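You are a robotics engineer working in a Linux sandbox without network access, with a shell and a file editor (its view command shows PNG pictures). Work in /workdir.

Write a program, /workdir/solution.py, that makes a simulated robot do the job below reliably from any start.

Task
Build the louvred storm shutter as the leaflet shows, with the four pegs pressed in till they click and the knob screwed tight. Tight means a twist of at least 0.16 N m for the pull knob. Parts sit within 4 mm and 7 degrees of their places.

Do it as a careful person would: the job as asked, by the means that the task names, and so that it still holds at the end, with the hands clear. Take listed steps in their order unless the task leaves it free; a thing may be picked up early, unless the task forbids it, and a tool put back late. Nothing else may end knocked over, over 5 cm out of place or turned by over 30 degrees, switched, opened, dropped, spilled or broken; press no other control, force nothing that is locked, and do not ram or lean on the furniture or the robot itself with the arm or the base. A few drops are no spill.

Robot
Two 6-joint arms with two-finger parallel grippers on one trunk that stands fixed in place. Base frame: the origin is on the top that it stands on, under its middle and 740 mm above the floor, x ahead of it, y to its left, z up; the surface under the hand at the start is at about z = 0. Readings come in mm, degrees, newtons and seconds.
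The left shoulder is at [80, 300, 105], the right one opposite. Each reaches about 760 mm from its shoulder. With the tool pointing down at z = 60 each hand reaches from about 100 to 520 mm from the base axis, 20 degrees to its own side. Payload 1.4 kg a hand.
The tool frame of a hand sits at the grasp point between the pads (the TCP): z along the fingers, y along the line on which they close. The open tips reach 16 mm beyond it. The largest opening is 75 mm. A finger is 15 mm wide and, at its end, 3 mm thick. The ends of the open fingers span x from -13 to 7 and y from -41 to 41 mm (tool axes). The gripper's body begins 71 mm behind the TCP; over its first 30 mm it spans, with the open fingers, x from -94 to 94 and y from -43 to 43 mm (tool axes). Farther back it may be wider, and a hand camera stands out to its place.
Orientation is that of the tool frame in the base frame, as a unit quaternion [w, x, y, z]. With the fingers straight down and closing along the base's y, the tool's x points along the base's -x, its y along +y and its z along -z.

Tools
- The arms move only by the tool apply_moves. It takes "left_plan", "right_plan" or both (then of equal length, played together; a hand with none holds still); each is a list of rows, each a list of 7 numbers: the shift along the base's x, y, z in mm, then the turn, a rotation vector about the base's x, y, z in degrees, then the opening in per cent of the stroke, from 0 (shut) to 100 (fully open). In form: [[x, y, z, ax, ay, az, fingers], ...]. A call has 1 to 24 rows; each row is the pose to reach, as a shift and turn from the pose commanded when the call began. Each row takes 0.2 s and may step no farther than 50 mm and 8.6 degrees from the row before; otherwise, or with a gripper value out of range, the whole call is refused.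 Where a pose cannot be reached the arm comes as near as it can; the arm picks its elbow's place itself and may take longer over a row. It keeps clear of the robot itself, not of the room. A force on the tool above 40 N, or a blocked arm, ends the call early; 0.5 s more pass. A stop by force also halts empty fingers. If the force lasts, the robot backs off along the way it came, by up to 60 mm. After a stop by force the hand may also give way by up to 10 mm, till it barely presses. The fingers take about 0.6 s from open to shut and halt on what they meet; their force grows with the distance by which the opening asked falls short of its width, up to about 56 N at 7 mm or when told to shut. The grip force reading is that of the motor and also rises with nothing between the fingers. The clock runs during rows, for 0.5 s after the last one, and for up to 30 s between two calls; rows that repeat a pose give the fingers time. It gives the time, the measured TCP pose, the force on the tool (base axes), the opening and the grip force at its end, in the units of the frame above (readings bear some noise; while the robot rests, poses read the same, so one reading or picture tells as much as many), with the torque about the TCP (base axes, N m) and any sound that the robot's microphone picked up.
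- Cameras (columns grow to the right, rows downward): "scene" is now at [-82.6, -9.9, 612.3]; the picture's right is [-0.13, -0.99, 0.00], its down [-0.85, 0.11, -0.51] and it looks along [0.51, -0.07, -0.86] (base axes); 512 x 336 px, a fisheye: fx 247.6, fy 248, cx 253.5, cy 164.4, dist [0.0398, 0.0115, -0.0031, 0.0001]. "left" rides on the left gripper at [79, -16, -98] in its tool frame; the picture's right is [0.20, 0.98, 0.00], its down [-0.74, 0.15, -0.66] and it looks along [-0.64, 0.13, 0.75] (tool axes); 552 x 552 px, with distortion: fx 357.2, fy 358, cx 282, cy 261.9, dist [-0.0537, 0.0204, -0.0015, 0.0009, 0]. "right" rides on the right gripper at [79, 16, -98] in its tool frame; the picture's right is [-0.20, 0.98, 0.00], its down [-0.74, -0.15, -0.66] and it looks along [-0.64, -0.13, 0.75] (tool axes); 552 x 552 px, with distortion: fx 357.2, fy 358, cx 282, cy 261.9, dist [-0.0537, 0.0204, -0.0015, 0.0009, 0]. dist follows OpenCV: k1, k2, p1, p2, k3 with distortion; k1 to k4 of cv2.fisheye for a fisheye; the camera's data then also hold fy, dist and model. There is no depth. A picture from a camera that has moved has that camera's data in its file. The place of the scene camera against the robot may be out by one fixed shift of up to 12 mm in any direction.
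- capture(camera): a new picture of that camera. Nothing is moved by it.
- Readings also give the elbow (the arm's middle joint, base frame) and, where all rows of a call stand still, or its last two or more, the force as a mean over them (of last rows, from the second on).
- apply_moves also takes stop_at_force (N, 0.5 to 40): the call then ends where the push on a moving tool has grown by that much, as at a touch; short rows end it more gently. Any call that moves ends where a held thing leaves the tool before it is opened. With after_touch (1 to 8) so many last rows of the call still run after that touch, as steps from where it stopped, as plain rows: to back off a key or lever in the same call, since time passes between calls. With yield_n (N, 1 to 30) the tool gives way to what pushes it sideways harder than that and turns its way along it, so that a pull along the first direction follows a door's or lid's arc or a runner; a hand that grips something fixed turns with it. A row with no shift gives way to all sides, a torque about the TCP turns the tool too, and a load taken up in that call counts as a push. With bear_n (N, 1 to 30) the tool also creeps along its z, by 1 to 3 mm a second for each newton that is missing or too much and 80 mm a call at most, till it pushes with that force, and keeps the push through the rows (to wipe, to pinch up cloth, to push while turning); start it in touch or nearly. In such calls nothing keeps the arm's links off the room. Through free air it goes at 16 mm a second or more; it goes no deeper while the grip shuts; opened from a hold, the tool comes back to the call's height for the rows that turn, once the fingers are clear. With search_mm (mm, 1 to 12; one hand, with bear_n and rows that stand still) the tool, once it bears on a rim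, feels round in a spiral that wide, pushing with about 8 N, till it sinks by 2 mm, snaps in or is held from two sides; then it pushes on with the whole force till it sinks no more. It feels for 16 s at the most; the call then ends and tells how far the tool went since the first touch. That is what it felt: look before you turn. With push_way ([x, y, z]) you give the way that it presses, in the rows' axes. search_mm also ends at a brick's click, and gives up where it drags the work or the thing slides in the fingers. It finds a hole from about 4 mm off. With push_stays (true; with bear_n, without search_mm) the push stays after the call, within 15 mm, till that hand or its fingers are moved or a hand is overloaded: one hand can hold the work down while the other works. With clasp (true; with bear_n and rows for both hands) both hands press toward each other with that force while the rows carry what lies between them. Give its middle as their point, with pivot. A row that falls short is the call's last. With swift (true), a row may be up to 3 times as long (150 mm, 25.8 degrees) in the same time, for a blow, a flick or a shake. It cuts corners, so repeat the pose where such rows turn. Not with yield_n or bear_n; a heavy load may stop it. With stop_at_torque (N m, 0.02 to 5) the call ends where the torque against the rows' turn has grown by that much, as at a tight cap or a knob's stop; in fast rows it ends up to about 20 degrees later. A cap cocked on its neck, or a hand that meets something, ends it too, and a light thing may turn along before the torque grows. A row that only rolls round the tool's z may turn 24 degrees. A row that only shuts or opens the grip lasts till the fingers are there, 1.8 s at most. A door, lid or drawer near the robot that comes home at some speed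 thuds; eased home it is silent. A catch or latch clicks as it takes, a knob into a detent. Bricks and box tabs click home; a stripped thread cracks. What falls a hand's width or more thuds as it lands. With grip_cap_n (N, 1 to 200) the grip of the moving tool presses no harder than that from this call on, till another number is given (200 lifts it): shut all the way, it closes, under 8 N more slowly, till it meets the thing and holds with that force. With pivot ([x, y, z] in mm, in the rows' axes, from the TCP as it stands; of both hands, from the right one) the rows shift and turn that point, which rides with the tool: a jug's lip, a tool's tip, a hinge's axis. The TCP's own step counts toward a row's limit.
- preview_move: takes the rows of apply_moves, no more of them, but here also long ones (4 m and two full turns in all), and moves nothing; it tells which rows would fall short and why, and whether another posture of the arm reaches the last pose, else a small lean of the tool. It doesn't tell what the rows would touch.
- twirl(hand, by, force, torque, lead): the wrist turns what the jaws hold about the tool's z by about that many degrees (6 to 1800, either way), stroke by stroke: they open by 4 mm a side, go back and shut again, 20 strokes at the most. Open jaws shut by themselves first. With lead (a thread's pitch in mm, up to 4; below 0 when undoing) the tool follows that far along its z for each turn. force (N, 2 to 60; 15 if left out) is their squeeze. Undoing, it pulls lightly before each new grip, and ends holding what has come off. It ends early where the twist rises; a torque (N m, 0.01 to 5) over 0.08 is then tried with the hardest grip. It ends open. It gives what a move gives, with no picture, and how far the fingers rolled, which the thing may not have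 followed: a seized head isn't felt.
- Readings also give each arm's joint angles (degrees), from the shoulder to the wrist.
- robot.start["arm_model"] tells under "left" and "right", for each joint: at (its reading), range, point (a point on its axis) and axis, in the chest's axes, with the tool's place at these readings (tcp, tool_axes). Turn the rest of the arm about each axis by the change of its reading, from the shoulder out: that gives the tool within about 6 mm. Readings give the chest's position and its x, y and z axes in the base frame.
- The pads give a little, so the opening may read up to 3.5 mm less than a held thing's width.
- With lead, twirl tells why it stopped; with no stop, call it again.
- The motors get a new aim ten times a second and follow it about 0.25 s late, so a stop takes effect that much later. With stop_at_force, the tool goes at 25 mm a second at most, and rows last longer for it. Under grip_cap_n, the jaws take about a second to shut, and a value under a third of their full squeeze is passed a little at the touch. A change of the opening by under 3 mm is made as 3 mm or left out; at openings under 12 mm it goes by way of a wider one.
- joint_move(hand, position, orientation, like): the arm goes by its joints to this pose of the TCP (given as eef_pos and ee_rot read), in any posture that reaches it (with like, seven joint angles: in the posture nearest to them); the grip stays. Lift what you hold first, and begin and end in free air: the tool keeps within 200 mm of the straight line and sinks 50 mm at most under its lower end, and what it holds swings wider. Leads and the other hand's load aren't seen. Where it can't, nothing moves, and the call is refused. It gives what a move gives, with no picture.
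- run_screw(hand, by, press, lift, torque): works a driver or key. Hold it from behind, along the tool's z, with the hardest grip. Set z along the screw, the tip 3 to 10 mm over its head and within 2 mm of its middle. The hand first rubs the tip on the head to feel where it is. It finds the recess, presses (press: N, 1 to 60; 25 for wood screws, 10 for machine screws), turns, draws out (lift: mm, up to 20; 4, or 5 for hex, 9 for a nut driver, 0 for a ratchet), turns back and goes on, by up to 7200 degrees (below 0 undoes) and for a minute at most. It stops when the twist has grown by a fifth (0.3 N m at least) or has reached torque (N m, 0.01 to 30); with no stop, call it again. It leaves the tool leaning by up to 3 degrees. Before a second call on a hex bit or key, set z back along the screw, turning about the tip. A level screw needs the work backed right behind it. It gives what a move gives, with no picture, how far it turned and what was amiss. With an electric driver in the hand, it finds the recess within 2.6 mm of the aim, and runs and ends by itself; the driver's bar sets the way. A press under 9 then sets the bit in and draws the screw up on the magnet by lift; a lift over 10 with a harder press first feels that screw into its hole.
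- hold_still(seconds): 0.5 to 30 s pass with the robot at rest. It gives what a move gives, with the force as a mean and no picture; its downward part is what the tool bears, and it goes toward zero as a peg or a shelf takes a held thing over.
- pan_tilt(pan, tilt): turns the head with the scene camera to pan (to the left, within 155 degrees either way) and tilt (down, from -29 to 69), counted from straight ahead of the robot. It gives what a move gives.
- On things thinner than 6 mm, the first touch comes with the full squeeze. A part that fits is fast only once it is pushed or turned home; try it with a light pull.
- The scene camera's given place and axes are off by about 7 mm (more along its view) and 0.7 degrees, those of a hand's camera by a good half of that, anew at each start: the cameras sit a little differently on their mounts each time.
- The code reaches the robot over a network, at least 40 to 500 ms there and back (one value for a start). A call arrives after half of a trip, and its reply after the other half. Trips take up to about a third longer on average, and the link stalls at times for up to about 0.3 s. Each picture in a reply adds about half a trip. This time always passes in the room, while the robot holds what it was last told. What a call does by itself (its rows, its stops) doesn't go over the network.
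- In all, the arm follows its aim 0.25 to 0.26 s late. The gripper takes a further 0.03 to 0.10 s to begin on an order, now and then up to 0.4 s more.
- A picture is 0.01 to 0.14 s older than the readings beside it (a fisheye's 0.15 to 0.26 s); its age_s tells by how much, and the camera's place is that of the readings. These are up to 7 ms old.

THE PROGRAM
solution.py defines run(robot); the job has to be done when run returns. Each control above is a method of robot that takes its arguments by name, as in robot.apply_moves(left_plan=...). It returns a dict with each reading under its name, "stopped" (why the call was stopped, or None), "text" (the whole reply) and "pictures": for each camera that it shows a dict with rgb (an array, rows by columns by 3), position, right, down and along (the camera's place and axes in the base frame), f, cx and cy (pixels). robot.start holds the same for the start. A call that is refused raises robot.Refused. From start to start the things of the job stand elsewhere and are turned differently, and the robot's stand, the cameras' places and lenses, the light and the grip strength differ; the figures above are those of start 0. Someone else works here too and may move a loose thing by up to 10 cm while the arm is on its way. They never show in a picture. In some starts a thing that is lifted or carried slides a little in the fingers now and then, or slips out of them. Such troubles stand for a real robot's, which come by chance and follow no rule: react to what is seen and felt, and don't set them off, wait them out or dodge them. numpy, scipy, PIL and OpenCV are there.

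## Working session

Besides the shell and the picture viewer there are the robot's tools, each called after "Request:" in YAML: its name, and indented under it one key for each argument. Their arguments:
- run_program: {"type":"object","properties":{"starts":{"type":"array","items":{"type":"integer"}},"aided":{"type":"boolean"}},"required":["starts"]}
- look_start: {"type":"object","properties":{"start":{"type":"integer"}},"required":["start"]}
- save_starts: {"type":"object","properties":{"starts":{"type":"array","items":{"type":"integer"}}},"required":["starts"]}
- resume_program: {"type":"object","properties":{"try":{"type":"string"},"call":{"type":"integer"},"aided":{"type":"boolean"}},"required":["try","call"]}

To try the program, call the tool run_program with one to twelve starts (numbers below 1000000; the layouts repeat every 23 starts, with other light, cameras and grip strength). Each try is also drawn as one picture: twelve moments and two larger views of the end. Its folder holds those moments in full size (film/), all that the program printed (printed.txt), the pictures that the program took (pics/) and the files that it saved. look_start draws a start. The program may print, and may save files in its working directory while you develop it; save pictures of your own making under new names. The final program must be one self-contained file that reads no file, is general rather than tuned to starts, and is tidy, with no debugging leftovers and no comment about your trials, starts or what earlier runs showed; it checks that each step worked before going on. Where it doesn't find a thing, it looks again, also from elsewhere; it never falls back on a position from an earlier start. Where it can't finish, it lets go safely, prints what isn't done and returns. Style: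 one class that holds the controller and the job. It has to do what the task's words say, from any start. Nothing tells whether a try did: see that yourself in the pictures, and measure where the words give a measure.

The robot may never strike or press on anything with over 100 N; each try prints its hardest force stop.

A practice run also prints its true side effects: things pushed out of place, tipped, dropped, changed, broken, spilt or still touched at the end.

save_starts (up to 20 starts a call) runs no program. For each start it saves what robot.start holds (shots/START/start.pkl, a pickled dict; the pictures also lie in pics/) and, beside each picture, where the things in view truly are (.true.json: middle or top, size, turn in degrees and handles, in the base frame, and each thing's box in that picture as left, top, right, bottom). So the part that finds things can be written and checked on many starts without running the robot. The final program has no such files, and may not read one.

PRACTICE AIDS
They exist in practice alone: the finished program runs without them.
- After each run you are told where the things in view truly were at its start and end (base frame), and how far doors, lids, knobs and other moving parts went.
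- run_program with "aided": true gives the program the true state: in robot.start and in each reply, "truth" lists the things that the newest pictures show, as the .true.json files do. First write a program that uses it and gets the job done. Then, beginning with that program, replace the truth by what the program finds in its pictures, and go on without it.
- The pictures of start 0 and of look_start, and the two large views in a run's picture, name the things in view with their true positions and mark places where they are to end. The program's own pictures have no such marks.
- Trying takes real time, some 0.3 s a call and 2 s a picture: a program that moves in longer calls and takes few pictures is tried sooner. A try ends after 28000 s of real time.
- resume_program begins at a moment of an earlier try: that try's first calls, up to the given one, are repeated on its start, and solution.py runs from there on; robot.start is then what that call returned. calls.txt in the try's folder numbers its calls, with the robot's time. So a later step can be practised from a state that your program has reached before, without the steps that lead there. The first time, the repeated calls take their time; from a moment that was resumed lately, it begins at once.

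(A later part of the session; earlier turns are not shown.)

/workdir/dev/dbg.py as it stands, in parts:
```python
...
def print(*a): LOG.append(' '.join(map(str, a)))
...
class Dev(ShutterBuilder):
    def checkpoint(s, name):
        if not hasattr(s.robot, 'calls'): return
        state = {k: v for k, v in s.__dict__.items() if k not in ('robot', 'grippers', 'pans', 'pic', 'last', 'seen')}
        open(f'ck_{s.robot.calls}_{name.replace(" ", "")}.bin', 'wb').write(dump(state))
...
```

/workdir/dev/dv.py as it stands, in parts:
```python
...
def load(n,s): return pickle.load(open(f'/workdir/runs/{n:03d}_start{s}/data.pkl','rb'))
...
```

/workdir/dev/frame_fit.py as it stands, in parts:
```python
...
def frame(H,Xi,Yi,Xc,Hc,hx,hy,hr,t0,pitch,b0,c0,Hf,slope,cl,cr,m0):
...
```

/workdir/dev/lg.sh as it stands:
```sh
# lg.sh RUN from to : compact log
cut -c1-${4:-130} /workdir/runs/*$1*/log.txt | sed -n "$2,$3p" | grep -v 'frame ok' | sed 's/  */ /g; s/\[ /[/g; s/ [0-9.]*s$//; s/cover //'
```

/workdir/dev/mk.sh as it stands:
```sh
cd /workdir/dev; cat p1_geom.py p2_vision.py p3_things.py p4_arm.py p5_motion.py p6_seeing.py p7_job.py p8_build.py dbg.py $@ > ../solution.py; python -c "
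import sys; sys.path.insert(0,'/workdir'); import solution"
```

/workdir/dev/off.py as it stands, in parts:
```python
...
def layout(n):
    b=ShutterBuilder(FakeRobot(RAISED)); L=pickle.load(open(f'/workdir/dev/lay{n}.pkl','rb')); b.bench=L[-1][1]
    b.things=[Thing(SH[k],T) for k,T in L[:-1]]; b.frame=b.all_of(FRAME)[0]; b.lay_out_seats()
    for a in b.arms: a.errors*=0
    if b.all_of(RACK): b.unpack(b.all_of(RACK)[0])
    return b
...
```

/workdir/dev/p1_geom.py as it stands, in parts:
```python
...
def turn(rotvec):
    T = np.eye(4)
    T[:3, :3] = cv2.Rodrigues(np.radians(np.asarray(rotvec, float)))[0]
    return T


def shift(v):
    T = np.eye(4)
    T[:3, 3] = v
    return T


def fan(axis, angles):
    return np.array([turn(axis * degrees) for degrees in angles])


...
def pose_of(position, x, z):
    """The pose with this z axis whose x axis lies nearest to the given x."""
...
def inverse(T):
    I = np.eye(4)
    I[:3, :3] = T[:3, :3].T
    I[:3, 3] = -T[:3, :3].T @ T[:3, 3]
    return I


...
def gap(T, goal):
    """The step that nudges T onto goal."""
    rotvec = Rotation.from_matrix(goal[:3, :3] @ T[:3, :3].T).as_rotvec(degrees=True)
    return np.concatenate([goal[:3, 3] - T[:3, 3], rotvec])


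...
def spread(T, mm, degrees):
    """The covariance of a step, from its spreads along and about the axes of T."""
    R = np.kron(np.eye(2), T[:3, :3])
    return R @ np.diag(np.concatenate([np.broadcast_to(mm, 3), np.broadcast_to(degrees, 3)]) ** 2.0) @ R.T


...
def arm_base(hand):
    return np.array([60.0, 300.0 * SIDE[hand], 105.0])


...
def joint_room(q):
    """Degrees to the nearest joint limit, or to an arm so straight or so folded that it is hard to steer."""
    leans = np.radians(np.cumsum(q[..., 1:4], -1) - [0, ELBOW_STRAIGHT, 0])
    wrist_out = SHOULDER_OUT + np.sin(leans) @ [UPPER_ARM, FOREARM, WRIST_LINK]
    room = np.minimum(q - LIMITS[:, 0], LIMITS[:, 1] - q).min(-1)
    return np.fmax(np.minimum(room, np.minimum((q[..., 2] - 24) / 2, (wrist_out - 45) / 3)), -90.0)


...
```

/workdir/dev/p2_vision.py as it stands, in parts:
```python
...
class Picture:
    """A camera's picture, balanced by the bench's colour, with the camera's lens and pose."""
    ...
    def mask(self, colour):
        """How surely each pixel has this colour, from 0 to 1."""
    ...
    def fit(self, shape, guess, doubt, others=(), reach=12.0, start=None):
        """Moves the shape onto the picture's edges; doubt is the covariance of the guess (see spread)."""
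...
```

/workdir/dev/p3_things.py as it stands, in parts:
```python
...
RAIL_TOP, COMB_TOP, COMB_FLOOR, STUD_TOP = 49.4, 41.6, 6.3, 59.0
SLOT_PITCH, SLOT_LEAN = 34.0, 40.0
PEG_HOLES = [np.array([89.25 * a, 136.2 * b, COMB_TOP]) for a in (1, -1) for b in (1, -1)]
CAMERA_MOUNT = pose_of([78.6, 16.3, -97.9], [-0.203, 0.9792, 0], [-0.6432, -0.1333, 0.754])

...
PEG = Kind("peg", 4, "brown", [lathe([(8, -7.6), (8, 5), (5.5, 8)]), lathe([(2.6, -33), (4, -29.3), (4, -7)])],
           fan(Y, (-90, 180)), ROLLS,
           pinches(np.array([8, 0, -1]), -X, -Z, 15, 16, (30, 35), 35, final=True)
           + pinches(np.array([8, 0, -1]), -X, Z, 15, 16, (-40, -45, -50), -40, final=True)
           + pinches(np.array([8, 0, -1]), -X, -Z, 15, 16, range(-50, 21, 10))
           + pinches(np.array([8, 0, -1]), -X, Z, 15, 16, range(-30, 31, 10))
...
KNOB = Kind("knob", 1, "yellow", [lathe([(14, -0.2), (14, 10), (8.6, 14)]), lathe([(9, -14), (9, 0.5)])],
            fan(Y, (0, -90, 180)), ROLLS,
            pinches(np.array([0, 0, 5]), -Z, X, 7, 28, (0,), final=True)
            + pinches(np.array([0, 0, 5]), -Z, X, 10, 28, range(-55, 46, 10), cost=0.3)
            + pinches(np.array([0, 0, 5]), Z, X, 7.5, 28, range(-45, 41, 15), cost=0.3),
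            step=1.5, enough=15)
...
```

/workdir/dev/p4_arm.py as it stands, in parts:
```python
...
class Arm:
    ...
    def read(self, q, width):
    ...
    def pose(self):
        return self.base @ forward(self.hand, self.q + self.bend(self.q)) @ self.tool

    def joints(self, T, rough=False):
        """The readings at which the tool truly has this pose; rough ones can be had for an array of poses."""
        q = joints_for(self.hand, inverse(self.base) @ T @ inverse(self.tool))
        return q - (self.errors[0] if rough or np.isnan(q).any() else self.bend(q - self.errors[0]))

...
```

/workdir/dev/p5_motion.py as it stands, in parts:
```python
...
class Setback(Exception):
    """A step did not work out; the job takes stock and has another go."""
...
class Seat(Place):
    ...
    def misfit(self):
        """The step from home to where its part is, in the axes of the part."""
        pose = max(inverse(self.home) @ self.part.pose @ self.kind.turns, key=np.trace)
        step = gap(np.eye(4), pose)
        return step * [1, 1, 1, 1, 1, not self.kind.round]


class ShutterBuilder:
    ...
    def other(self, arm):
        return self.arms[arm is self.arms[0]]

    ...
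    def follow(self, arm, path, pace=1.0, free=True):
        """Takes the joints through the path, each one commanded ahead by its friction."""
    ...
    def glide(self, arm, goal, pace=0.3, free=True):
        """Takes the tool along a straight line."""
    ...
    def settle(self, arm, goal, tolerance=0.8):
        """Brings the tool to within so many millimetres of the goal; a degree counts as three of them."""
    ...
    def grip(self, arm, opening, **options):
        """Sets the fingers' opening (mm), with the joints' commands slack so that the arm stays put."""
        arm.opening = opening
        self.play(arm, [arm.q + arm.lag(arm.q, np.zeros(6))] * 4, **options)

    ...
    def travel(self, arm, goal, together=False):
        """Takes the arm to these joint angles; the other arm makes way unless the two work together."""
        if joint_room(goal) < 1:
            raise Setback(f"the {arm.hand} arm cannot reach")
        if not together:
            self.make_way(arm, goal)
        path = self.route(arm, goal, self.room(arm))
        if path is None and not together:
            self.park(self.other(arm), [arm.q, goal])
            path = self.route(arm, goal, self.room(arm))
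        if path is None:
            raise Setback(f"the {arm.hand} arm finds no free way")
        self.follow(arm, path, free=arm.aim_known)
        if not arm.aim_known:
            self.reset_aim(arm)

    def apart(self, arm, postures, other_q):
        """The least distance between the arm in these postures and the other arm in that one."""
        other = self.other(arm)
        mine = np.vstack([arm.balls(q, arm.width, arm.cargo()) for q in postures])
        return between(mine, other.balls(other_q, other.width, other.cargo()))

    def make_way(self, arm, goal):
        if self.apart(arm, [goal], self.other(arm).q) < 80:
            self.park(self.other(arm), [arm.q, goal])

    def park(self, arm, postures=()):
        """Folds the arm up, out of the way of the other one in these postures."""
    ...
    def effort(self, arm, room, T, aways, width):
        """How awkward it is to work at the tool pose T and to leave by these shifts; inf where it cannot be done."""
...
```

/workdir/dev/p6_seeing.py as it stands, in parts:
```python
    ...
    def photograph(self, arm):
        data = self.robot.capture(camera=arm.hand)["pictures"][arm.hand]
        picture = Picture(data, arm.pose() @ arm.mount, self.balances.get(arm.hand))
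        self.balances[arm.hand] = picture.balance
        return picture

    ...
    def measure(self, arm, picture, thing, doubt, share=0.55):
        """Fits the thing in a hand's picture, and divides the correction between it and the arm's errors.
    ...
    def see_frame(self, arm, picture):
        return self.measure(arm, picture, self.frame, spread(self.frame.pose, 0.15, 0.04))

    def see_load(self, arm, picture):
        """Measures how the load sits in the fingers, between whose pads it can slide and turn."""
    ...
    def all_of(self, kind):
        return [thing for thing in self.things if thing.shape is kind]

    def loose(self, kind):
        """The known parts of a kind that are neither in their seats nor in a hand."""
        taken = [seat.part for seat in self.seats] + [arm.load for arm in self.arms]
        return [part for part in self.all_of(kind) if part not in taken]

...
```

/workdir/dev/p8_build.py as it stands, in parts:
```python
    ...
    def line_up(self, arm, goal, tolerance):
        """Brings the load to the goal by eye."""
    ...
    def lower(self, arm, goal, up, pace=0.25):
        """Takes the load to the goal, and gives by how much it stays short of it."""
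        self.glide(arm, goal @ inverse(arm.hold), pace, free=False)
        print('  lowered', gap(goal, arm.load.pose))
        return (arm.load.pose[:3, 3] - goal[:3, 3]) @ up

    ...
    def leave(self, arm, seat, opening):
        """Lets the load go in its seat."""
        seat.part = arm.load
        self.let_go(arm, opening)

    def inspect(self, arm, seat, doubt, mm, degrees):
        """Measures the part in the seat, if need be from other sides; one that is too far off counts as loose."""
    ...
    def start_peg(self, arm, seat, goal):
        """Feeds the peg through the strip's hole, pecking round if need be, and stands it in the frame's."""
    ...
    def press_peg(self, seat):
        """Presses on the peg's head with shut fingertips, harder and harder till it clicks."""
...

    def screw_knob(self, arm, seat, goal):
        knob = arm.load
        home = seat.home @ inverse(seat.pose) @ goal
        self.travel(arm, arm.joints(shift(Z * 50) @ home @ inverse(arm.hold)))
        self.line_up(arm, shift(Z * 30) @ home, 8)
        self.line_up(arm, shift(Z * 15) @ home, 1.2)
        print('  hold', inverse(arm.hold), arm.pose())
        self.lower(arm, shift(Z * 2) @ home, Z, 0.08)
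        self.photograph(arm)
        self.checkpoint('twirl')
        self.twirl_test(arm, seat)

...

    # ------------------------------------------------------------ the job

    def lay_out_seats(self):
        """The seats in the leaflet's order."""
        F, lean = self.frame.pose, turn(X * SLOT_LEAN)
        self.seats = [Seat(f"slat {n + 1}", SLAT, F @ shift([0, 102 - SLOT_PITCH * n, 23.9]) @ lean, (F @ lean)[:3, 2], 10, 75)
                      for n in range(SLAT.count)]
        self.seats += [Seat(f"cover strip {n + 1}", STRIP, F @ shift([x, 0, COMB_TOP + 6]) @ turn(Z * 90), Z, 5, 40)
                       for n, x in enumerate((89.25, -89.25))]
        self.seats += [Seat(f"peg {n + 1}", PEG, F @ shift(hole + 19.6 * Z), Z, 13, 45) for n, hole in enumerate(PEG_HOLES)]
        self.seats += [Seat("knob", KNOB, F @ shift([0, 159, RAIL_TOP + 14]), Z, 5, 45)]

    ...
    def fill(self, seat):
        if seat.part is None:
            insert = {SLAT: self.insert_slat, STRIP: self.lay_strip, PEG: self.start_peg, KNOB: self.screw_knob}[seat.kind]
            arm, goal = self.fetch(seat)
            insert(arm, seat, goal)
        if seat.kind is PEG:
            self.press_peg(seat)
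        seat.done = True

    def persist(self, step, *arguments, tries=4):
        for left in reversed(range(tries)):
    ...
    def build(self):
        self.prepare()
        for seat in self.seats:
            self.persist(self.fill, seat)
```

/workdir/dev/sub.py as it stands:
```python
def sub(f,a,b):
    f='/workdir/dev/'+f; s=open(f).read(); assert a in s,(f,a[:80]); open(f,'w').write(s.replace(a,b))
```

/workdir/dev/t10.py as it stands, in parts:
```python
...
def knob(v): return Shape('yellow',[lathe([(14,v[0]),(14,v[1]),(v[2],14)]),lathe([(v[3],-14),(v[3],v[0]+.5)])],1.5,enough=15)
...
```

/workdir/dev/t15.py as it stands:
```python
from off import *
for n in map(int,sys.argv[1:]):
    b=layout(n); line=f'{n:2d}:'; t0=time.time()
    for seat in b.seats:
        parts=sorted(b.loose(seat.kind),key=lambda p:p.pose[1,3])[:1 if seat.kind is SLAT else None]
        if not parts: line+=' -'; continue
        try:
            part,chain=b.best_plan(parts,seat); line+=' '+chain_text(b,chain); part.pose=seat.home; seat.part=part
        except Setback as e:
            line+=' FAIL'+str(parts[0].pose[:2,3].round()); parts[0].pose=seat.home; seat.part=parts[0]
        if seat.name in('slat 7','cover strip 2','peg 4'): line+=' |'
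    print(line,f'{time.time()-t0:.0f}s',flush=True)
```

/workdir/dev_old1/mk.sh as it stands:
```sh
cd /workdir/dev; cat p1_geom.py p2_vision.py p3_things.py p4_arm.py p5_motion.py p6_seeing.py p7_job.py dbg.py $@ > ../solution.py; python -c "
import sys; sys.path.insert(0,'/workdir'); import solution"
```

```bash
cd /workdir/dev; sh lg.sh 027 1 200 190 | grep -v "knob ok"
```

```text
range -105 130 48
stroke 0 cap 15 F17.8 w26.9 Tz [0.1, 0.14, 0.12, 0.09, 0.1] short [-1. -0.9 -1.1 -0.3 -0.6] [1.2 -1. -2.5]
high 6.46 [-1.1 -0.9 -1.2 0. 0.2 0.1]
stroke 1 cap 15 F10.0 w27.2 Tz [0.09, 0.17, 0.15, 0.12, 0.1] short [-0.7 -0.5 -0.2 -0.6 -0.5] [0.6 0.2 -0.1]
high 5.79 [0.3 0.4 -0.8 0.1 -0.1 -0.3]
stroke 2 cap 15 F12.9 w26.9 Tz [0.09, 0.14, 0.12, 0.09, 0.11] short [-0.8 -0.8 -0.4 -1. -0.3] [-0.2 -0.5 -0.8]
high 5.22 [-0.4 -1.7 -0.4 -0.1 -0.1 -0.1]
stroke 3 cap 15 F11.1 w27.2 Tz [0.13, 0.13, 0.1, 0.11, 0.11] short [-0.9 -0.4 -0.7 -1. -0.6] [0.4 0.2 -0.4]
high 4.44 [1.8 -2.2 0.1 -0. -0.2 -0.2]
stroke 4 cap 15 F10.2 w27.2 Tz [0.12, 0.13, 0.09, 0.11, 0.1] short [-0.7 -0.4 -0.6 -0.7 -0.2] [0.3 0.3 -0.1]
high 3.83 [0.4 -1.7 -0.4 0.2 -0.1 0.2]
stroke 5 cap 15 F9.3 w27.2 Tz [0.11, 0.12, 0.11, 0.12, 0.1] short [-0.7 -0.7 -0.5 -0.9 -0.5] [0.5 -0.3 -0.3]
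high 3.37 [-1.7 -1.5 -0.9 0.1 0.1 0.1]
stroke 6 cap 15 F10.3 w27.2 Tz [0.1, 0.09, 0.08, 0.09, 0.05] short [-0.9 -0.5 -0.4 -0.5 -0.5] [-0.7 -0.2 -0.8]
high 2.55 [-1.7 -0.9 -1. 0. 0.2 -0.5]
stroke 7 cap 15 F9.1 w27.2 Tz [0.09, 0.11, 0.11, 0.12, 0.12] short [-0.6 -0.5 -0.3 -0.4 -0.3] [0.5 0.2 -0. ]
high 2.0 [-1.8 -2.4 -1. -0. 0.1 -0. ]
stroke 8 cap 15 F10.8 w27.2 Tz [0.06, 0.13, 0.11, 0.12, 0.12] short [-0.3 -0.3 -0. -0.4 0.3] [1.1 0.2 0.3]
high 1.39 [-0.7 -1.9 -0.8 -0.1 0. 0. ]
stroke 9 cap 15 F9.4 w27.2 Tz [0.08, 0.12, 0.21, 0.18, 0.2] short [-0.3 -0.4 -0.8 -0.6 -0.3] [1.3 0.4 -0.1]
high 0.87 [1.6 -2.2 -0.2 -0.1 -0. -0.1]
stroke 10 cap 15 F9.6 w26.9 Tz [0.2, 0.21, 0.21, 0.16, 0.15] short [-1.3 -1.3 -0.8 -1.2 -0.2] [1.5 1.1 -0.2]
high 0.86 [0.8 -1.4 0.1 -0. -0.2 0.1]
stroke 11 cap 15 F9.7 w26.9 Tz [0.21, 0.17, 0.15, 0.15, 0.16] short [-0.9 -1.2 -0.9 -1.2 -0.5] [1.2 0.5 -0. ]
high 0.81 [0.9 -1.1 0.8 -0.2 -0.2 0.1]
stroke 12 cap 15 F10.2 w26.9 Tz [0.2, 0.23, 0.21, 0.17, 0.14] short [-1.7 -1.3 -1.2 -1.4 -0.4] [1.9 1.3 -0.3]
high 0.83 [-0.3 -0.8 0.1 -0.1 -0.2 -0.3]
stroke 13 cap 15 F10.7 w27.2 Tz [0.26, 0.23, 0.18, 0.21, 0.18] short [-1.8 -1.5 -1.1 -1.5 -0.5] [0.1 -0.1 -0.5]
high 0.78 [0.9 -1.7 0.4 -0.1 0.1 -0. ]
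stroke 14 cap 15 F10.3 w26.9 Tz [0.22, 0.19, 0.2, 0.19, 0.13] short [-1.4 -1.3 -1.1 -1.3 -0.5] [1.3 0.8 -0.4]
high 0.71 [1. -1. 0.4 -0. -0.2 0.2]
stroke 15 cap 15 F10.3 w26.9 Tz [0.25, 0.26, 0.2, 0.18, 0.12] short [-1.9 -1.6 -1.3 -1.5 -0.5] [1.6 1.3 -0. ]
high 0.79 [0.7 -1.1 0.2 -0.1 0. 0.2]
stroke 16 cap 15 F10.2 w26.9 Tz [0.24, 0.21, 0.25, 0.17, 0.14] short [-1.8 -1.3 -1.1 -1.3 -0.5] [2.1 1.3 0.2]
high 0.82 [0.2 -1.3 0.2 -0. -0.3 -0.2]
stroke 17 cap 15 F10.7 w26.9 Tz [0.25, 0.18, 0.2, 0.14, 0.11] short [-1.7 -1.4 -1.5 -1.1 -0.3] [2. 1.4 -0.1]
high 0.8 [-0.2 -0.8 -0.3 0. -0. -0. ]
stroke 18 cap 15 F10.1 w26.9 Tz [0.24, 0.2, 0.16, 0.18, 0.14] short [-1.7 -1.6 -1.3 -1.2 -0.4] [1.4 1.3 -0.4]
high 0.79 [0.3 -1.1 -0.1 -0. -0.3 -0.2]
stroke 19 cap 15 F9.6 w27.2 Tz [0.23, 0.19, 0.2, 0.2, 0.11] short [-1.7 -1.5 -1.1 -1.5 -0.4] [1.3 1. -0.1]
high 0.74 [0.9 -0.6 0.2 -0.1 -0.4 -0.1]
stroke 20 cap 15 F9.8 w27.2 Tz [0.21, 0.19, 0.22, 0.16, 0.13] short [-1.5 -1.4 -1.4 -1.4 -0.5] [1.6 0.9 0. ]
high 0.77 [1. -0.9 0.6 -0.1 -0.1 0.2]
stroke 21 cap 15 F10.0 w26.9 Tz [0.19, 0.26, 0.23, 0.2, 0.16] short [-1.6 -1.3 -1.3 -1.4 -0.3] [2.4 1.3 -0.2]
high 0.83 [-0.1 -0.4 -0.5 -0. 0. -0.1]
stroke 22 cap 15 F12.8 w26.9 Tz [0.29, 0.25, 0.24, 0.25, 0.21] short [-1.9 -1.5 -1.4 -1.7 -0.7] [2.1 0.9 -0.2]
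high 0.85 [0.4 -0.8 0. 0. 0. -0.1]
stroke 23 cap 15 F10.8 w27.2 Tz [0.24, 0.23, 0.2, 0.22, 0.2] short [-1.9 -1.6 -1.2 -1.4 -1. ] [2. 1.4 -0.1]
high 0.71 [0.9 -0.8 0.5 0. -0.3 -0.2]
stroke 24 cap 15 F8.9 w27.2 Tz [0.23, 0.22, 0.23, 0.17, 0.15] short [-1.6 -1.4 -1.4 -1.6 -0.9] [0.8 0.8 -0.2]
high 0.76 [-0.3 -0.9 0.3 -0.2 -0. -0.2]
stroke 25 cap 15 F10.2 w27.2 Tz [0.23, 0.23, 0.24, 0.21, 0.19] short [-1.6 -1.5 -1.2 -1.6 -0.5] [1.6 1.2 0.1]
high 0.76 [0.9 -0.7 0.2 0. -0.1 0.2]
stroke 26 cap 15 F9.7 w27.2 Tz [0.2, 0.27, 0.23, 0.24, 0.18] short [-1.3 -1.6 -1.5 -1.6 -0.7] [2.3 1.7 0.3]
high 0.78 [2.1 -0.2 1. 0. -0.4 0.3]
stroke 27 cap 15 F10.6 w27.2 Tz [0.22, 0.27, 0.24, 0.21, 0.15] short [-1.6 -1.6 -1.5 -1.2 -0.9] [1.5 1.5 -0.2]
high 0.7 [-0.2 -0.8 0.1 0. -0.1 -0.3]
stroke 28 cap 15 F10.0 w27.2 Tz [0.22, 0.23, 0.21, 0.22, 0.19] short [-1.8 -1.7 -1.2 -1.4 -0.6] [1. 0.9 -0.4]
high 0.76 [0.4 -0.4 -0.2 0. -0. -0.2]
stroke 29 cap 15 F10.1 w27.2 Tz [0.22, 0.24, 0.25, 0.18, 0.17] short [-1.5 -1.4 -1.4 -1.4 -0.6] [1.9 1.6 0.1]
high 0.74 [-1. -1.1 -0.5 -0. 0.1 -0. ]
END t 2187.9
```

```bash
cd /workdir/dev; cat > x14.py <<'EOF'
class Dev(Dev):
    def roll(s, arm, centre, a, b, pace, free=False):
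        return s.follow(arm, [arm.joints(centre @ turn(Z * t)) for t in np.linspace(a, b, int(abs(b - a) / 4) + 2)[1:]], pace, free)
    def build(s):
        seat = s.seats[-1]; arm = s.arms[0]; knob = arm.load
        p = s.photograph(arm); s.see_load(arm, p); s.see_frame(arm, p); print('on stud', gap(seat.home, knob.pose))
        T = arm.pose(); base = pose_of(seat.home[:3, 3], T[:3, 0], -Z)
        lo, hi, now, high = -105, 130, 0, 7.0
        for n in range(10):
            centre = shift(Z * (high + 12.3 - (2.5 if n == 0 else 0.5))) @ base
            s.grip(arm, 0, grip_cap_n=15)
            if n == 0: s.roll(arm, centre, 0, lo, 1.0)
            r = s.roll(arm, centre, lo, hi, 1.0)
            arm.load = None; s.grip(arm, 40); high = max(high - 235 / 360, 0.8)
            s.roll(arm, shift(Z * (high + 12.3)) @ base, hi, lo, 1.0, True)
            print(n, s.t, r['left_torque'][2], r['left_finger_force'])
            if n in (0, 9):
                p = s.photograph(arm); s.see_frame(arm, p); knob.pose = shift(Z * high) @ seat.home
                s.measure(arm, p, knob, spread(seat.home, [0.3, 0.3, 1.5], 0.5)); print('high', knob.pose[2, 3] - seat.home[2, 3], high)
        s.checkpoint('tight')
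        s.grip(arm, 0, grip_cap_n=200); centre = shift(Z * (high + 12.3)) @ base
        stops = list(range(lo, lo + 40, 3)) + list(range(lo + 55, hi, 25))
        for a, b in zip(stops, stops[1:]):
            r = s.roll(arm, centre, a, b, 0.5)
            print(b - lo, r['left_torque'][2], r['left_finger_force'], gap(arm.pose(), centre @ turn(Z * b)).round(1))
        s.grip(arm, 40)
        s.glide(arm, shift(45 * Z) @ arm.pose())
EOF
sh mk.sh ck_.py x14.py
```

```text
(no output)
```

Request:
resume_program:
  try: "026_start16"
  call: 498

```text
start 16: the program ran to its end; ended at 1383 s after 108 calls; force stops 0; side effects: none; picture: runs/028_start16/film.png
truly, at the start (base frame, mm): louvre slat middle [369.0, 521.0, 29.0], turned -114.0 degrees; louvre slat middle [356.0, 492.0, 29.0], turned -114.0 degrees; louvre slat middle [344.0, 464.0, 29.0], turned -114.0 degrees; louvre slat middle [331.0, 436.0, 29.0], turned -114.0 degrees; louvre slat middle [318.0, 407.0, 29.0], turned -114.0 degrees; louvre slat middle [306.0, 379.0, 29.0], turned -114.0 degrees; louvre slat middle [293.0, 351.0, 29.0], turned -114.0 degrees; cover strip middle [286.0, -169.0, 20.0], turned -3.0 degrees; cover strip middle [283.0, -223.0, 20.0], turned -3.0 degrees; shutter peg middle [261.0, -411.0, 8.0], turned 129.0 degrees; shutter peg middle [495.0, -276.0, 8.0], turned -51.0 degrees; shutter peg middle [432.0, -320.0, 8.0], turned -15.0 degrees; shutter peg middle [468.0, -95.0, 8.0], turned 154.0 degrees; pull knob middle [487.0, -390.0, 14.0], turned 19.0 degrees; peg block middle [293.0, -295.0, 11.0], turned -90.0 degrees; bead rest middle [285.0, -196.0, 7.0], turned -93.0 degrees
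truly, at the end (base frame, mm): louvre slat middle [369.0, 521.0, 29.0], turned -114.0 degrees; louvre slat middle [356.0, 492.0, 29.0], turned -114.0 degrees; louvre slat middle [344.0, 464.0, 29.0], turned -114.0 degrees; louvre slat middle [331.0, 436.0, 29.0], turned -114.0 degrees; louvre slat middle [318.0, 407.0, 29.0], turned -114.0 degrees; louvre slat middle [306.0, 379.0, 29.0], turned -114.0 degrees; louvre slat middle [293.0, 351.0, 29.0], turned -114.0 degrees; cover strip middle [402.0, 89.0, 48.0], turned 90.0 degrees; cover strip middle [224.0, 91.0, 48.0], turned 89.0 degrees; shutter peg middle [403.0, 225.0, 48.0], turned -121.0 degrees; shutter peg middle [225.0, 227.0, 49.0], turned -26.0 degrees; pull knob middle [315.0, 249.0, 64.0], turned -177.0 degrees; shutter frame middle [313.0, 90.0, 30.0], turned -91.0 degrees; peg block middle [293.0, -295.0, 11.0], turned -90.0 degrees; slat holder middle [331.0, 436.0, 11.0], turned -114.0 degrees; bead rest middle [285.0, -196.0, 7.0], turned -93.0 degrees
1 -0.  -4.3]
105 0.66 53.0 [-1.6  1.3  0.6  0.   0.3 -4. ]
130 0.54 53.0 [-1.8  2.3 -0.5  0.3  0.6 -2.7]
155 0.48 52.7 [-1.7  2.3 -0.3  0.4  0.8 -2.8]
180 0.39 53.2 [-0.3  1.8  0.1  0.3  0.8 -2.5]
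205 0.5 53.5 [-0.1  1.3 -0.1  0.5  0.4 -2.6]
230 0.69 52.5 [ 0.6  1.3  0.2  0.6  0.4 -3.1]
END t 1383.2
```

```bash
cd /workdir/dev; sh lg.sh 028 1 200 190 | grep -v "knob ok"
```

```text
 #104 l knob* ok n65 0.87/0.8 x1 d [-0. -0. 0.2 -0. -0.5 -0. ]
on stud [-0.37 0.17 6.39 0.51 0.04 -179.93]
0 1057.4 0.08 13.8
high 6.22755750441268 6.347222222222222
1 1088.3 0.12 11.1
2 1118.4 0.04 10.0
3 1148.6 0.11 10.1
4 1178.8 0.08 10.8
5 1208.8 0.1 9.8
6 1239.0 0.09 10.4
7 1268.9 0.1 10.3
8 1299.0 0.1 10.3
9 1329.1 0.17 10.6
high 0.8704896622002067 0.8
3 0.32 53.2 [0.3 -2.5 0.5 -0. -0.1 -2.5]
6 0.35 52.6 [0.4 -1.8 0.8 -0.3 -0.2 -2.3]
9 0.36 53.0 [-0.8 -1.5 0.5 -0.5 -0.1 -2. ]
12 0.47 52.9 [-1.1 -1.6 1. -0.5 -0.2 -1.8]
15 0.57 53.4 [-0.9 -0.3 0.8 -0.4 -0.3 -2.7]
18 0.48 53.2 [-1.3 -1.6 0.9 -0.2 -0. -2.8]
21 0.39 53.6 [-1.4 -1.5 1. -0.1 -0.1 -2.1]
24 0.42 52.9 [-1.3 -0.4 0.7 0. -0.2 -2.5]
27 0.59 52.3 [-1.2 -0.5 0.9 0. -0.5 -3.4]
30 0.75 53.1 [-1.8 -0.9 0.9 -0.1 -0.3 -4.4]
33 0.81 53.1 [-2.2 -0.7 0.8 -0.1 -0.3 -4.9]
36 0.65 53.2 [-2. -0.4 1.2 -0.1 -0.2 -4.1]
39 0.56 52.8 [-2. 0. 0.6 0. -0. -3.3]
55 0.83 53.2 [-1.8 0.1 0.9 0.1 -0.1 -4.9]
80 0.67 52.9 [-2.2 1. 0.6 0.1 -0. -4.3]
105 0.66 53.0 [-1.6 1.3 0.6 0. 0.3 -4. ]
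130 0.54 53.0 [-1.8 2.3 -0.5 0.3 0.6 -2.7]
155 0.48 52.7 [-1.7 2.3 -0.3 0.4 0.8 -2.8]
180 0.39 53.2 [-0.3 1.8 0.1 0.3 0.8 -2.5]
205 0.5 53.5 [-0.1 1.3 -0.1 0.5 0.4 -2.6]
230 0.69 52.5 [0.6 1.3 0.2 0.6 0.4 -3.1]
END t 1383.2
```

```bash
cd /workdir/dev; python t20.py 026 peg 71,73,74,76,77 | sed 's/  */ /g' | grep -E "^7[1-7]"; python - <<'EOF'
from off import *
S={s['n']:s for s in pickle.load(open('/workdir/runs/026_start16/store.pkl','rb'))}
s=S[74]; p=Picture(s['data'],s['pose'],s['balance']); print(s['balance'])
f=lambda a:a[::-1,::-1]
for x in range(230,296,5): print(x,f(p.rgb)[350,x].round(),round(f(p.red)[350,x],2),round(f(p.blue)[350,x],2),round(f(p.mask('brown'))[350,x],2))
EOF
```

```text
71 11 0.09 -> 12 0.1 [-0.7 -1.2 0. 0.3 0.1 -0.4]
72 79 0.92 -> 79 0.92 [-0. -0. -0. -0. -0. 0.]
73 38 0.56 -> 36 0.55 [ 0.1 0.5 -1.2 1.7 -0.2 0.6]
74 23 0.5 -> 18 0.38 [-0.6 0.7 -0.8 0. 0.3 -0.1]
75 86 0.99 -> 87 1.0 [-0. -0. 0. 0.1 -0. 0. ]
76 33 0.61 -> 32 0.57 [ 0.5 -0.5 -0.4 -0.8 0.2 0.1]
77 34 0.57 -> 33 0.56 [-0. 0.1 -0. 0. -0.1 -0.1]
(np.float32(-0.022915184), np.float32(-0.000628829), np.float32(4.6151))
230 [61. 48. 31.] 0.25 -0.39 0.0
235 [57. 45. 29.] 0.24 -0.38 0.0
240 [53. 43. 29.] 0.22 -0.34 0.0
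245 [30. 21. 13.] 0.34 -0.36 0.83
250 [42. 29. 23.] 0.36 -0.18 1.0
255 [42. 29. 23.] 0.36 -0.17 1.0
260 [42. 29. 23.] 0.36 -0.2 1.0
265 [42. 27. 23.] 0.41 -0.15 1.0
270 [42. 28. 23.] 0.38 -0.18 1.0
275 [43. 28. 21.] 0.43 -0.23 1.0
280 [45. 27. 18.] 0.46 -0.34 1.0
285 [74. 58. 40.] 0.25 -0.34 0.0
290 [83. 66. 44.] 0.25 -0.37 0.0
295 [87. 69. 45.] 0.25 -0.39 0.0
```

View /workdir/v/a.png

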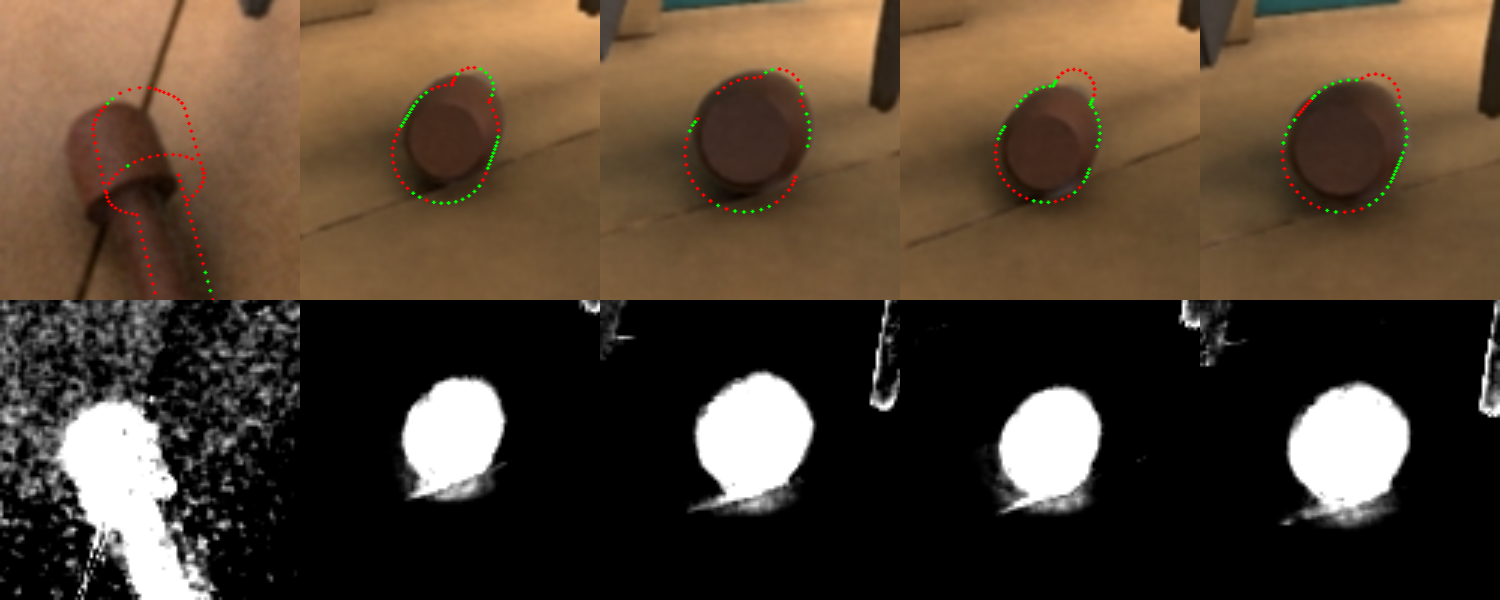

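```bash
cd /workdir/dev; python - <<'EOF'
from off import *
S={s['n']:s for s in pickle.load(open('/workdir/runs/026_start16/store.pkl','rb'))}
for n in (71,73):
  e=S[n]; m=[m for m in e['meas'] if m['name']=='peg'][0]
  p=Picture(e['data'],m['cam'],e['balance']); print(np.sqrt(np.diag(m['doubt'])), m['guess'][:3,3], m['guess'][:3,2], m['cam'][:3,3])
  for k in (0,1,3,10):
    for reach in (10,18,30):
      f=p.fit(PEG,m['guess'],m['doubt']+np.diag([1,1,1,.05,.05,.05])*k*k,[],reach); print(k,reach,f.count,round(f.share,2),gap(m['guess'],f.pose).round(1))
EOF
```

```text
[ 3.    3.    0.32  6.73 11.34  3.12] [121.87  42.97   8.08] [-0.48  0.88 -0.01] [155.14 -57.2  156.38]
0 10 5 0.04 [-0.6  0.2  0.  -0.  -0.1 -0.1]
0 18 4 0.03 [-1.   0.4  0.  -0.1 -0.  -0.1]
0 30 8 0.07 [-1.2  0.2  0.   0.  -0.1 -0.2]
1 10 5 0.04 [-0.6  0.2  0.  -0.  -0.1 -0.1]
1 18 8 0.07 [-1.3  0.1  0.   0.1 -0.  -0.2]
1 30 11 0.09 [-1.7 -0.7 -0.   0.   0.2 -0.7]
3 10 13 0.11 [-1.7 -0.8 -0.2  0.  -0.  -0.7]
3 18 22 0.19 [-2.8 -2.2 -0.5  0.  -0.  -0.2]
3 30 63 0.53 [-6.5 -4.4 -1.6 -0.   0.6  2.7]
10 10 22 0.19 [-3.  -1.8 -1.4 -0.  -0.   0. ]
10 18 62 0.52 [-6.9 -3.5 -2.9  1.  -0.9  2.7]
10 30 62 0.52 [-6.9 -3.4 -2.9  0.   0.4  2.8]
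[ 3.    3.    0.32  7.96 10.51  3.12] [116.07  36.52   7.94] [-0.59  0.81  0.02] [  1.13 158.79  86.76]
0 10 25 0.38 [ 1.5  0.1  0.   2.3 -1.4 -0.6]
0 18 25 0.38 [ 1.5  0.1  0.   2.3 -1.2 -0.6]
0 30 25 0.39 [ 1.5  0.1  0.   2.5 -1.5 -0.7]
1 10 34 0.52 [ 1.8 -0.5  0.7  0.9 -1.6 -0.5]
1 18 35 0.55 [ 1.7 -0.5  0.7  1.2 -2.  -0.4]
1 30 32 0.5 [ 1.7 -0.5  0.7  1.1 -1.9 -0.3]
3 10 36 0.55 [ 1.  -0.3  2.4  0.9 -1.3 -0.9]
3 18 37 0.56 [ 1.3 -0.7  2.3  1.2 -1.4 -0.9]
3 30 35 0.54 [ 1.1 -0.4  2.3  1.1 -1.3 -0.9]
10 10 34 0.52 [ 0.   0.8  3.   0.6 -0.6 -0.9]
10 18 36 0.55 [ 0.   0.8  3.   0.6 -0.6 -0.9]
10 30 36 0.55 [-0.   0.8  3.   0.5 -0.5 -0.8]
```

```bash
cd /workdir/dev; python - <<'EOF'
from sub import sub
s=open('p8_build.py').read()
a=s.index('    def screw_knob'); b=s.index('    # ------------------------------------------------------------ the job')
s=s[:a]+'''    def stroke(self, arm, seat):
        """The longest run of tool poses, 5 degrees apart, by which the arm can turn the knob on its stud."""
        upright = pose_of(seat.home[:3, 3] + KNOB_GRIP * Z, arm_base(arm.hand) - seat.home[:3, 3], -Z)
        tools, room = upright @ fan(Z, range(-150, 151, 5)), self.room(arm, self.all_of(KNOB), alone=True)
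        free = [self.effort(arm, room, T, [30 * Z], 44) < 4 for T in tools]
        runs = [[n for n, _ in run] for usable, run in itertools.groupby(enumerate(free), lambda each: each[1]) if usable]
        return tools[max(runs, key=len, default=[])]

    def roll(self, arm, tools, height, free=False):
        """Takes the tool through these poses, raised by the height; gives the torque then felt about the vertical."""
        reply = self.follow(arm, [arm.joints(shift(height * Z) @ T) for T in tools], free=free)
        return abs(reply[arm.hand + "_torque"][2])

    def start_knob(self, arm, seat, goal):
        """Sets the knob on its stud, turns it back to find the thread, and then gives it a first turn."""
        knob, tools = arm.load, self.stroke(arm, seat)
        if len(tools) < 10:
            raise Setback("the hand has no room to turn the knob")
        first = int(np.argmax(tools[:, :3, 0] @ self.frame.pose[:3, 1]))
        home = pose_of(seat.home[:3, 3], (tools[first] @ arm.hold)[:3, 0], Z)
        self.make_way(arm, arm.joints(tools, rough=True))
        self.travel(arm, arm.joints(shift(Z * 40) @ home @ inverse(arm.hold)))
        self.line_up(arm, shift(Z * 28) @ home, 8)
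        for _ in range(4):
            self.line_up(arm, shift(Z * 14) @ home, 1.2)
            self.lower(arm, shift(Z * 3) @ home, Z, 0.08)
            picture = self.photograph(arm)
            self.see_load(arm, picture)
            self.see_frame(arm, picture)
            print('  on stud', gap(home, knob.pose))
            if knob.pose[2, 3] - home[2, 3] < 7.5:
                break
            self.lower(arm, shift(Z * 14) @ home, Z)
        else:
            raise Setback("the knob does not find its stud")
        turns = tools @ inverse(tools[first]) @ home @ inverse(arm.hold)
        self.roll(arm, turns[first::-1], 4)
        self.roll(arm, turns, 3.5)
        self.leave(arm, seat, 44)
        knob.pose = shift(Z * 5.5) @ home
        self.glide(arm, shift(Z * 25) @ arm.pose())
        self.inspect(arm, seat, spread(home, [1, 1, 2], 2), [3, 3, 9], 8)

    def screw_knob(self, seat):
        """Runs the knob down with a light grip that slips at the end, then turns it firmly till it is tight."""
        knob = seat.part
        arm, tools = max(((arm, self.stroke(arm, seat)) for arm in self.arms), key=lambda option: len(option[1]))
        if len(tools) < 10:
            raise Setback("no hand has room to turn the knob")
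        arm.opening, height, before, firm = 44, seat.misfit()[2], math.inf, 0
        self.make_way(arm, arm.joints(tools, rough=True))
        self.travel(arm, arm.joints(shift(30 * Z) @ tools[-1]))
        for _ in range(3600 // (5 * len(tools)) + 4):
            friction = self.roll(arm, tools[::-1], height + 30 * (before == math.inf), free=True)
            picture = self.photograph(arm)
            self.see_frame(arm, picture)
            if not self.measure(arm, picture, knob, spread(seat.home, [0.3, 0.3, 1], 0.5)):
                self.inspect(arm, seat, spread(seat.home, [1, 1, 2], 2), [3, 3, 9], 8)
                raise Setback("the knob is not to be made out on its stud")
            height = seat.misfit()[2]
            firm += firm > 0 or height < 2 and before - height < len(tools) / 180
            before = height
            self.settle(arm, shift(height * Z) @ tools[0], 2)
            self.grip(arm, 0, grip_cap_n=15 if not firm else 45 if firm < 3 else 200)
            for piece in np.array_split(tools[1:], len(tools) // 3 if firm else 1):
                twist = self.roll(arm, piece, height - 0.5) - friction
                print('  twist', round(height, 2), firm, round(twist, 2), friction)
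                if firm and twist > TIGHT:
                    break
            self.grip(arm, 44)
            if firm and twist > TIGHT:
                self.glide(arm, shift(30 * Z) @ arm.pose())
                self.inspect(arm, seat, spread(seat.home, [1, 1, 1], 1), 3, 6)
                return
        raise Setback("the knob does not come tight")

'''+s[b:]
s=s.replace('KNOB: self.screw_knob}','KNOB: self.start_knob}').replace('''            self.press_peg(seat)
        seat.done''','''            self.press_peg(seat)
        if seat.kind is KNOB:
            self.screw_knob(seat)
        seat.done''')
s=s.replace('''    def fit_peg(self, arm, seat, goal):
        self.start_peg(arm, seat, goal)
        self.press_peg(seat)

''','')
s=s.replace('F @ shift([0, 159, RAIL_TOP + 14]), Z, 5, 45)','F @ shift([0, 159, RAIL_TOP + 14.8]), Z, 5, 35)')
s=s.replace('''        for seat in self.seats:
            self.persist(self.fill, seat)''','''        for last, seat in zip(self.seats[:1] + self.seats, self.seats):
            if seat.kind is not last.kind:
                self.persist(self.survey)
            self.persist(self.fill, seat)''')
open('p8_build.py','w').write(s)
sub('p3_things.py','''SLOT_PITCH, SLOT_LEAN = 34.0, 40.0
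''','''SLOT_PITCH, SLOT_LEAN = 34.0, 40.0
KNOB_GRIP, TIGHT = 12.0, 0.28
''')
sub('p5_motion.py','''            self.make_way(arm, goal)
        path''','''            self.make_way(arm, [goal])
        path''')
sub('p5_motion.py','''    def make_way(self, arm, goal):
        if self.apart(arm, [goal], self.other(arm).q) < 80:
            self.park(self.other(arm), [arm.q, goal])
''','''    def make_way(self, arm, postures):
        if self.apart(arm, postures, self.other(arm).q) < 80:
            self.park(self.other(arm), [arm.q, *postures])
''')
EOF
cat > t21.py <<'EOF'
from off import *
for n in map(int,sys.argv[1:]):
    b=layout(n)
    for seat in b.seats:
        parts=b.loose(seat.kind)
        if parts: parts[0].pose=seat.home; seat.part=parts[0]
    print(n,b.frame.pose[:2,3].round(),[len(b.stroke(a,b.seats[-1])) for a in b.arms])
EOF
python t21.py 0 2 3 7 10 12 15 16 17 20 22;  python t15.py 0 2 3 4 5 6 7 10 12 14 15 16 17 20 22
```

```text
0 [299. -56.] [49, 0]
2 [ 314. -269.] [0, 49]
3 [ 320. -261.] [0, 49]
7 [ 310. -159.] [20, 19]
10 [313. 237.] [49, 0]
12 [322.  38.] [49, 0]
15 [ 268. -197.] [16, 49]
16 [317. 103.] [49, 0]
17 [ 314. -169.] [14, 47]
20 [302.  45.] [49, 0]
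22 [305. -56.] [49, 0]
 0: L5>R4 L5>R4 L5>R4 L5>R4 L5>R4 L5>R4 L5>R4 | R3 R4 | R2 R14>@>R2 R9>@>L2 FAIL[  10. -146.] | R5>@>L0 17s
 2: R4 R4 R4 R4 R3 L5>R3 R1 | R3 R3 | R1 R2 R15>@>R2 R26>@>R2 | R0 8s
 3: R4 R3 R4 L5>R4 L5>R4 L5>R3 L4>R2 | R3 R5 | R2 R1 R0 - R3>@>R0 7s
 4: R4 R4 R4 R4 L5>R4 R3 R2 | R3 R3 | R10>@>R1 R25>@>R1 R7>@>L2 FAIL[-58.  38.] | R4>@>R0 19s
 5: R5 R5 R5 L5>R4 L5>R4 L5>R3 L5>R2 | R3 R9>@>R3 | R1 R2 R0 R33>@>R2 | FAIL[ 550. -736.] 13s
 6: R3 R3 L2>R5 L1>R4 L5>R4 L4>R3 L4>R2 | R4 R2 | R1 R10>@>R1 R6>@>L0 FAIL[-62.  34.] | FAIL[ 652. -656.] 18s
 7: R3 R2 R1 L5>R4 L5>R4 L2>R5 L6>R5 | R2 R3 | R1 R3 R9>@>L2 R8>@>L1 | R0 10s
10: L4 L3 L3 L2 L2 L1 L6>R4 | L3 R1 | R9>@>L2 R15>@>R0 L34>@>L1 - FAIL[664. -10.] 19s
12: L0 L0 L3>R6 L3>R6 L3>R6 L3>R6 L3>R6 | R1 R2 | R0 R34>@>R2 R25>@>R1 R25>@>R2 | R5>@>L0 13s
14: R4 R4 R4 R4 R4 L5>R3 L4>R2 | R3 R10>@>R3 | R2 R2 R15>@>R2 R25>@>R1 | R0 9s
15: R5 R6 L2>R6 L2>R6 FAIL[262. 179.] FAIL[272. 209.] FAIL[282. 238.] | R1 R10>@>R4 | R0 R2 R9>@>R1 R35>@>L0 | R5>@>R0 35s
16: L2 L1 L0 L0 L5>R4 L5>R4 L3>R6 | R1 R2 | R1 R2 R2 R10>@>L3 | R5>@>L0 5s
17: R2 R2 R1 R1 L5>R4 L5>R4 L5>R4 | R2 R3 | R10>@>R1 R25>@>R2 R25>@>R1 - R0 11s
20: L5>R4 L5>R4 L6>R4 FAIL[238. 386.] FAIL[226. 415.] L6>R4 L5>R4 | R1 R3 | R1 R9>@>L3 R6>@>R0 - R6>@>L0 10s
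22: R0 R0 L5>R4 L5>R4 L5>R4 L5>R4 L5>R4 | R2 R9>@>R2 | R2>@>R1 R34>@>R2 R34>@>R2 R34>@>R2 | R3>@>L0 22s
```

```bash
cd /workdir/dev; cat > t22.py <<'EOF'
from off import *
b=layout(7); seat=b.seats[-1]; seat.home[:2,3]=313,-1
for off in (-4,-2,0,2,4):
    for a in b.arms: a.errors[0,3]=off
    print(off,[len(b.stroke(a,seat)) for a in b.arms])
a=b.arms[0]; a.errors*=0
up=pose_of(seat.home[:3,3]+12*Z,arm_base('left')-seat.home[:3,3],-Z)
for h in (0,30):
  for r in range(-120,121,30): q=a.joints(shift(h*Z)@up@turn(Z*r),rough=True); print(h,r,q.round(),joint_room(q).round(1))
EOF
python t22.py
```

```text
-4 [9, 10]
-2 [13, 14]
0 [18, 19]
2 [47, 47]
4 [47, 47]
0 -120 [ 44.  23.  88.  69.  90. 114.] 3.9
0 -90 [44. 28. 81. 71. 90. 84.] 16.6
0 -60 [45. 33. 73. 74. 90. 55.] 13.9
0 -30 [47. 37. 66. 77. 90. 27.] 11.5
0 0 [50. 39. 64. 77. 90.  0.] 10.5
0 30 [ 53.  37.  66.  77.  90. -27.] 11.5
0 60 [ 55.  33.  73.  74.  90. -55.] 13.9
0 90 [ 56.  28.  81.  71.  90. -84.] 16.6
0 120 [  56.   23.   88.   69.   90. -114.] 3.9
30 -120 [ 44.  22.  82.  76.  90. 114.] 3.9
30 -90 [44. 28. 74. 78. 90. 84.] 9.9
30 -60 [45. 33. 65. 81. 90. 55.] 6.9
30 -30 [47. 38. 58. 84. 90. 27.] 4.3
30 0 [50. 39. 56. 85. 90.  0.] 3.2
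30 30 [ 53.  38.  58.  84.  90. -27.] 4.3
30 60 [ 55.  33.  65.  81.  90. -55.] 6.9
30 90 [ 56.  28.  74.  78.  90. -84.] 9.9
30 120 [  56.   22.   82.   76.   90. -114.] 3.9
```

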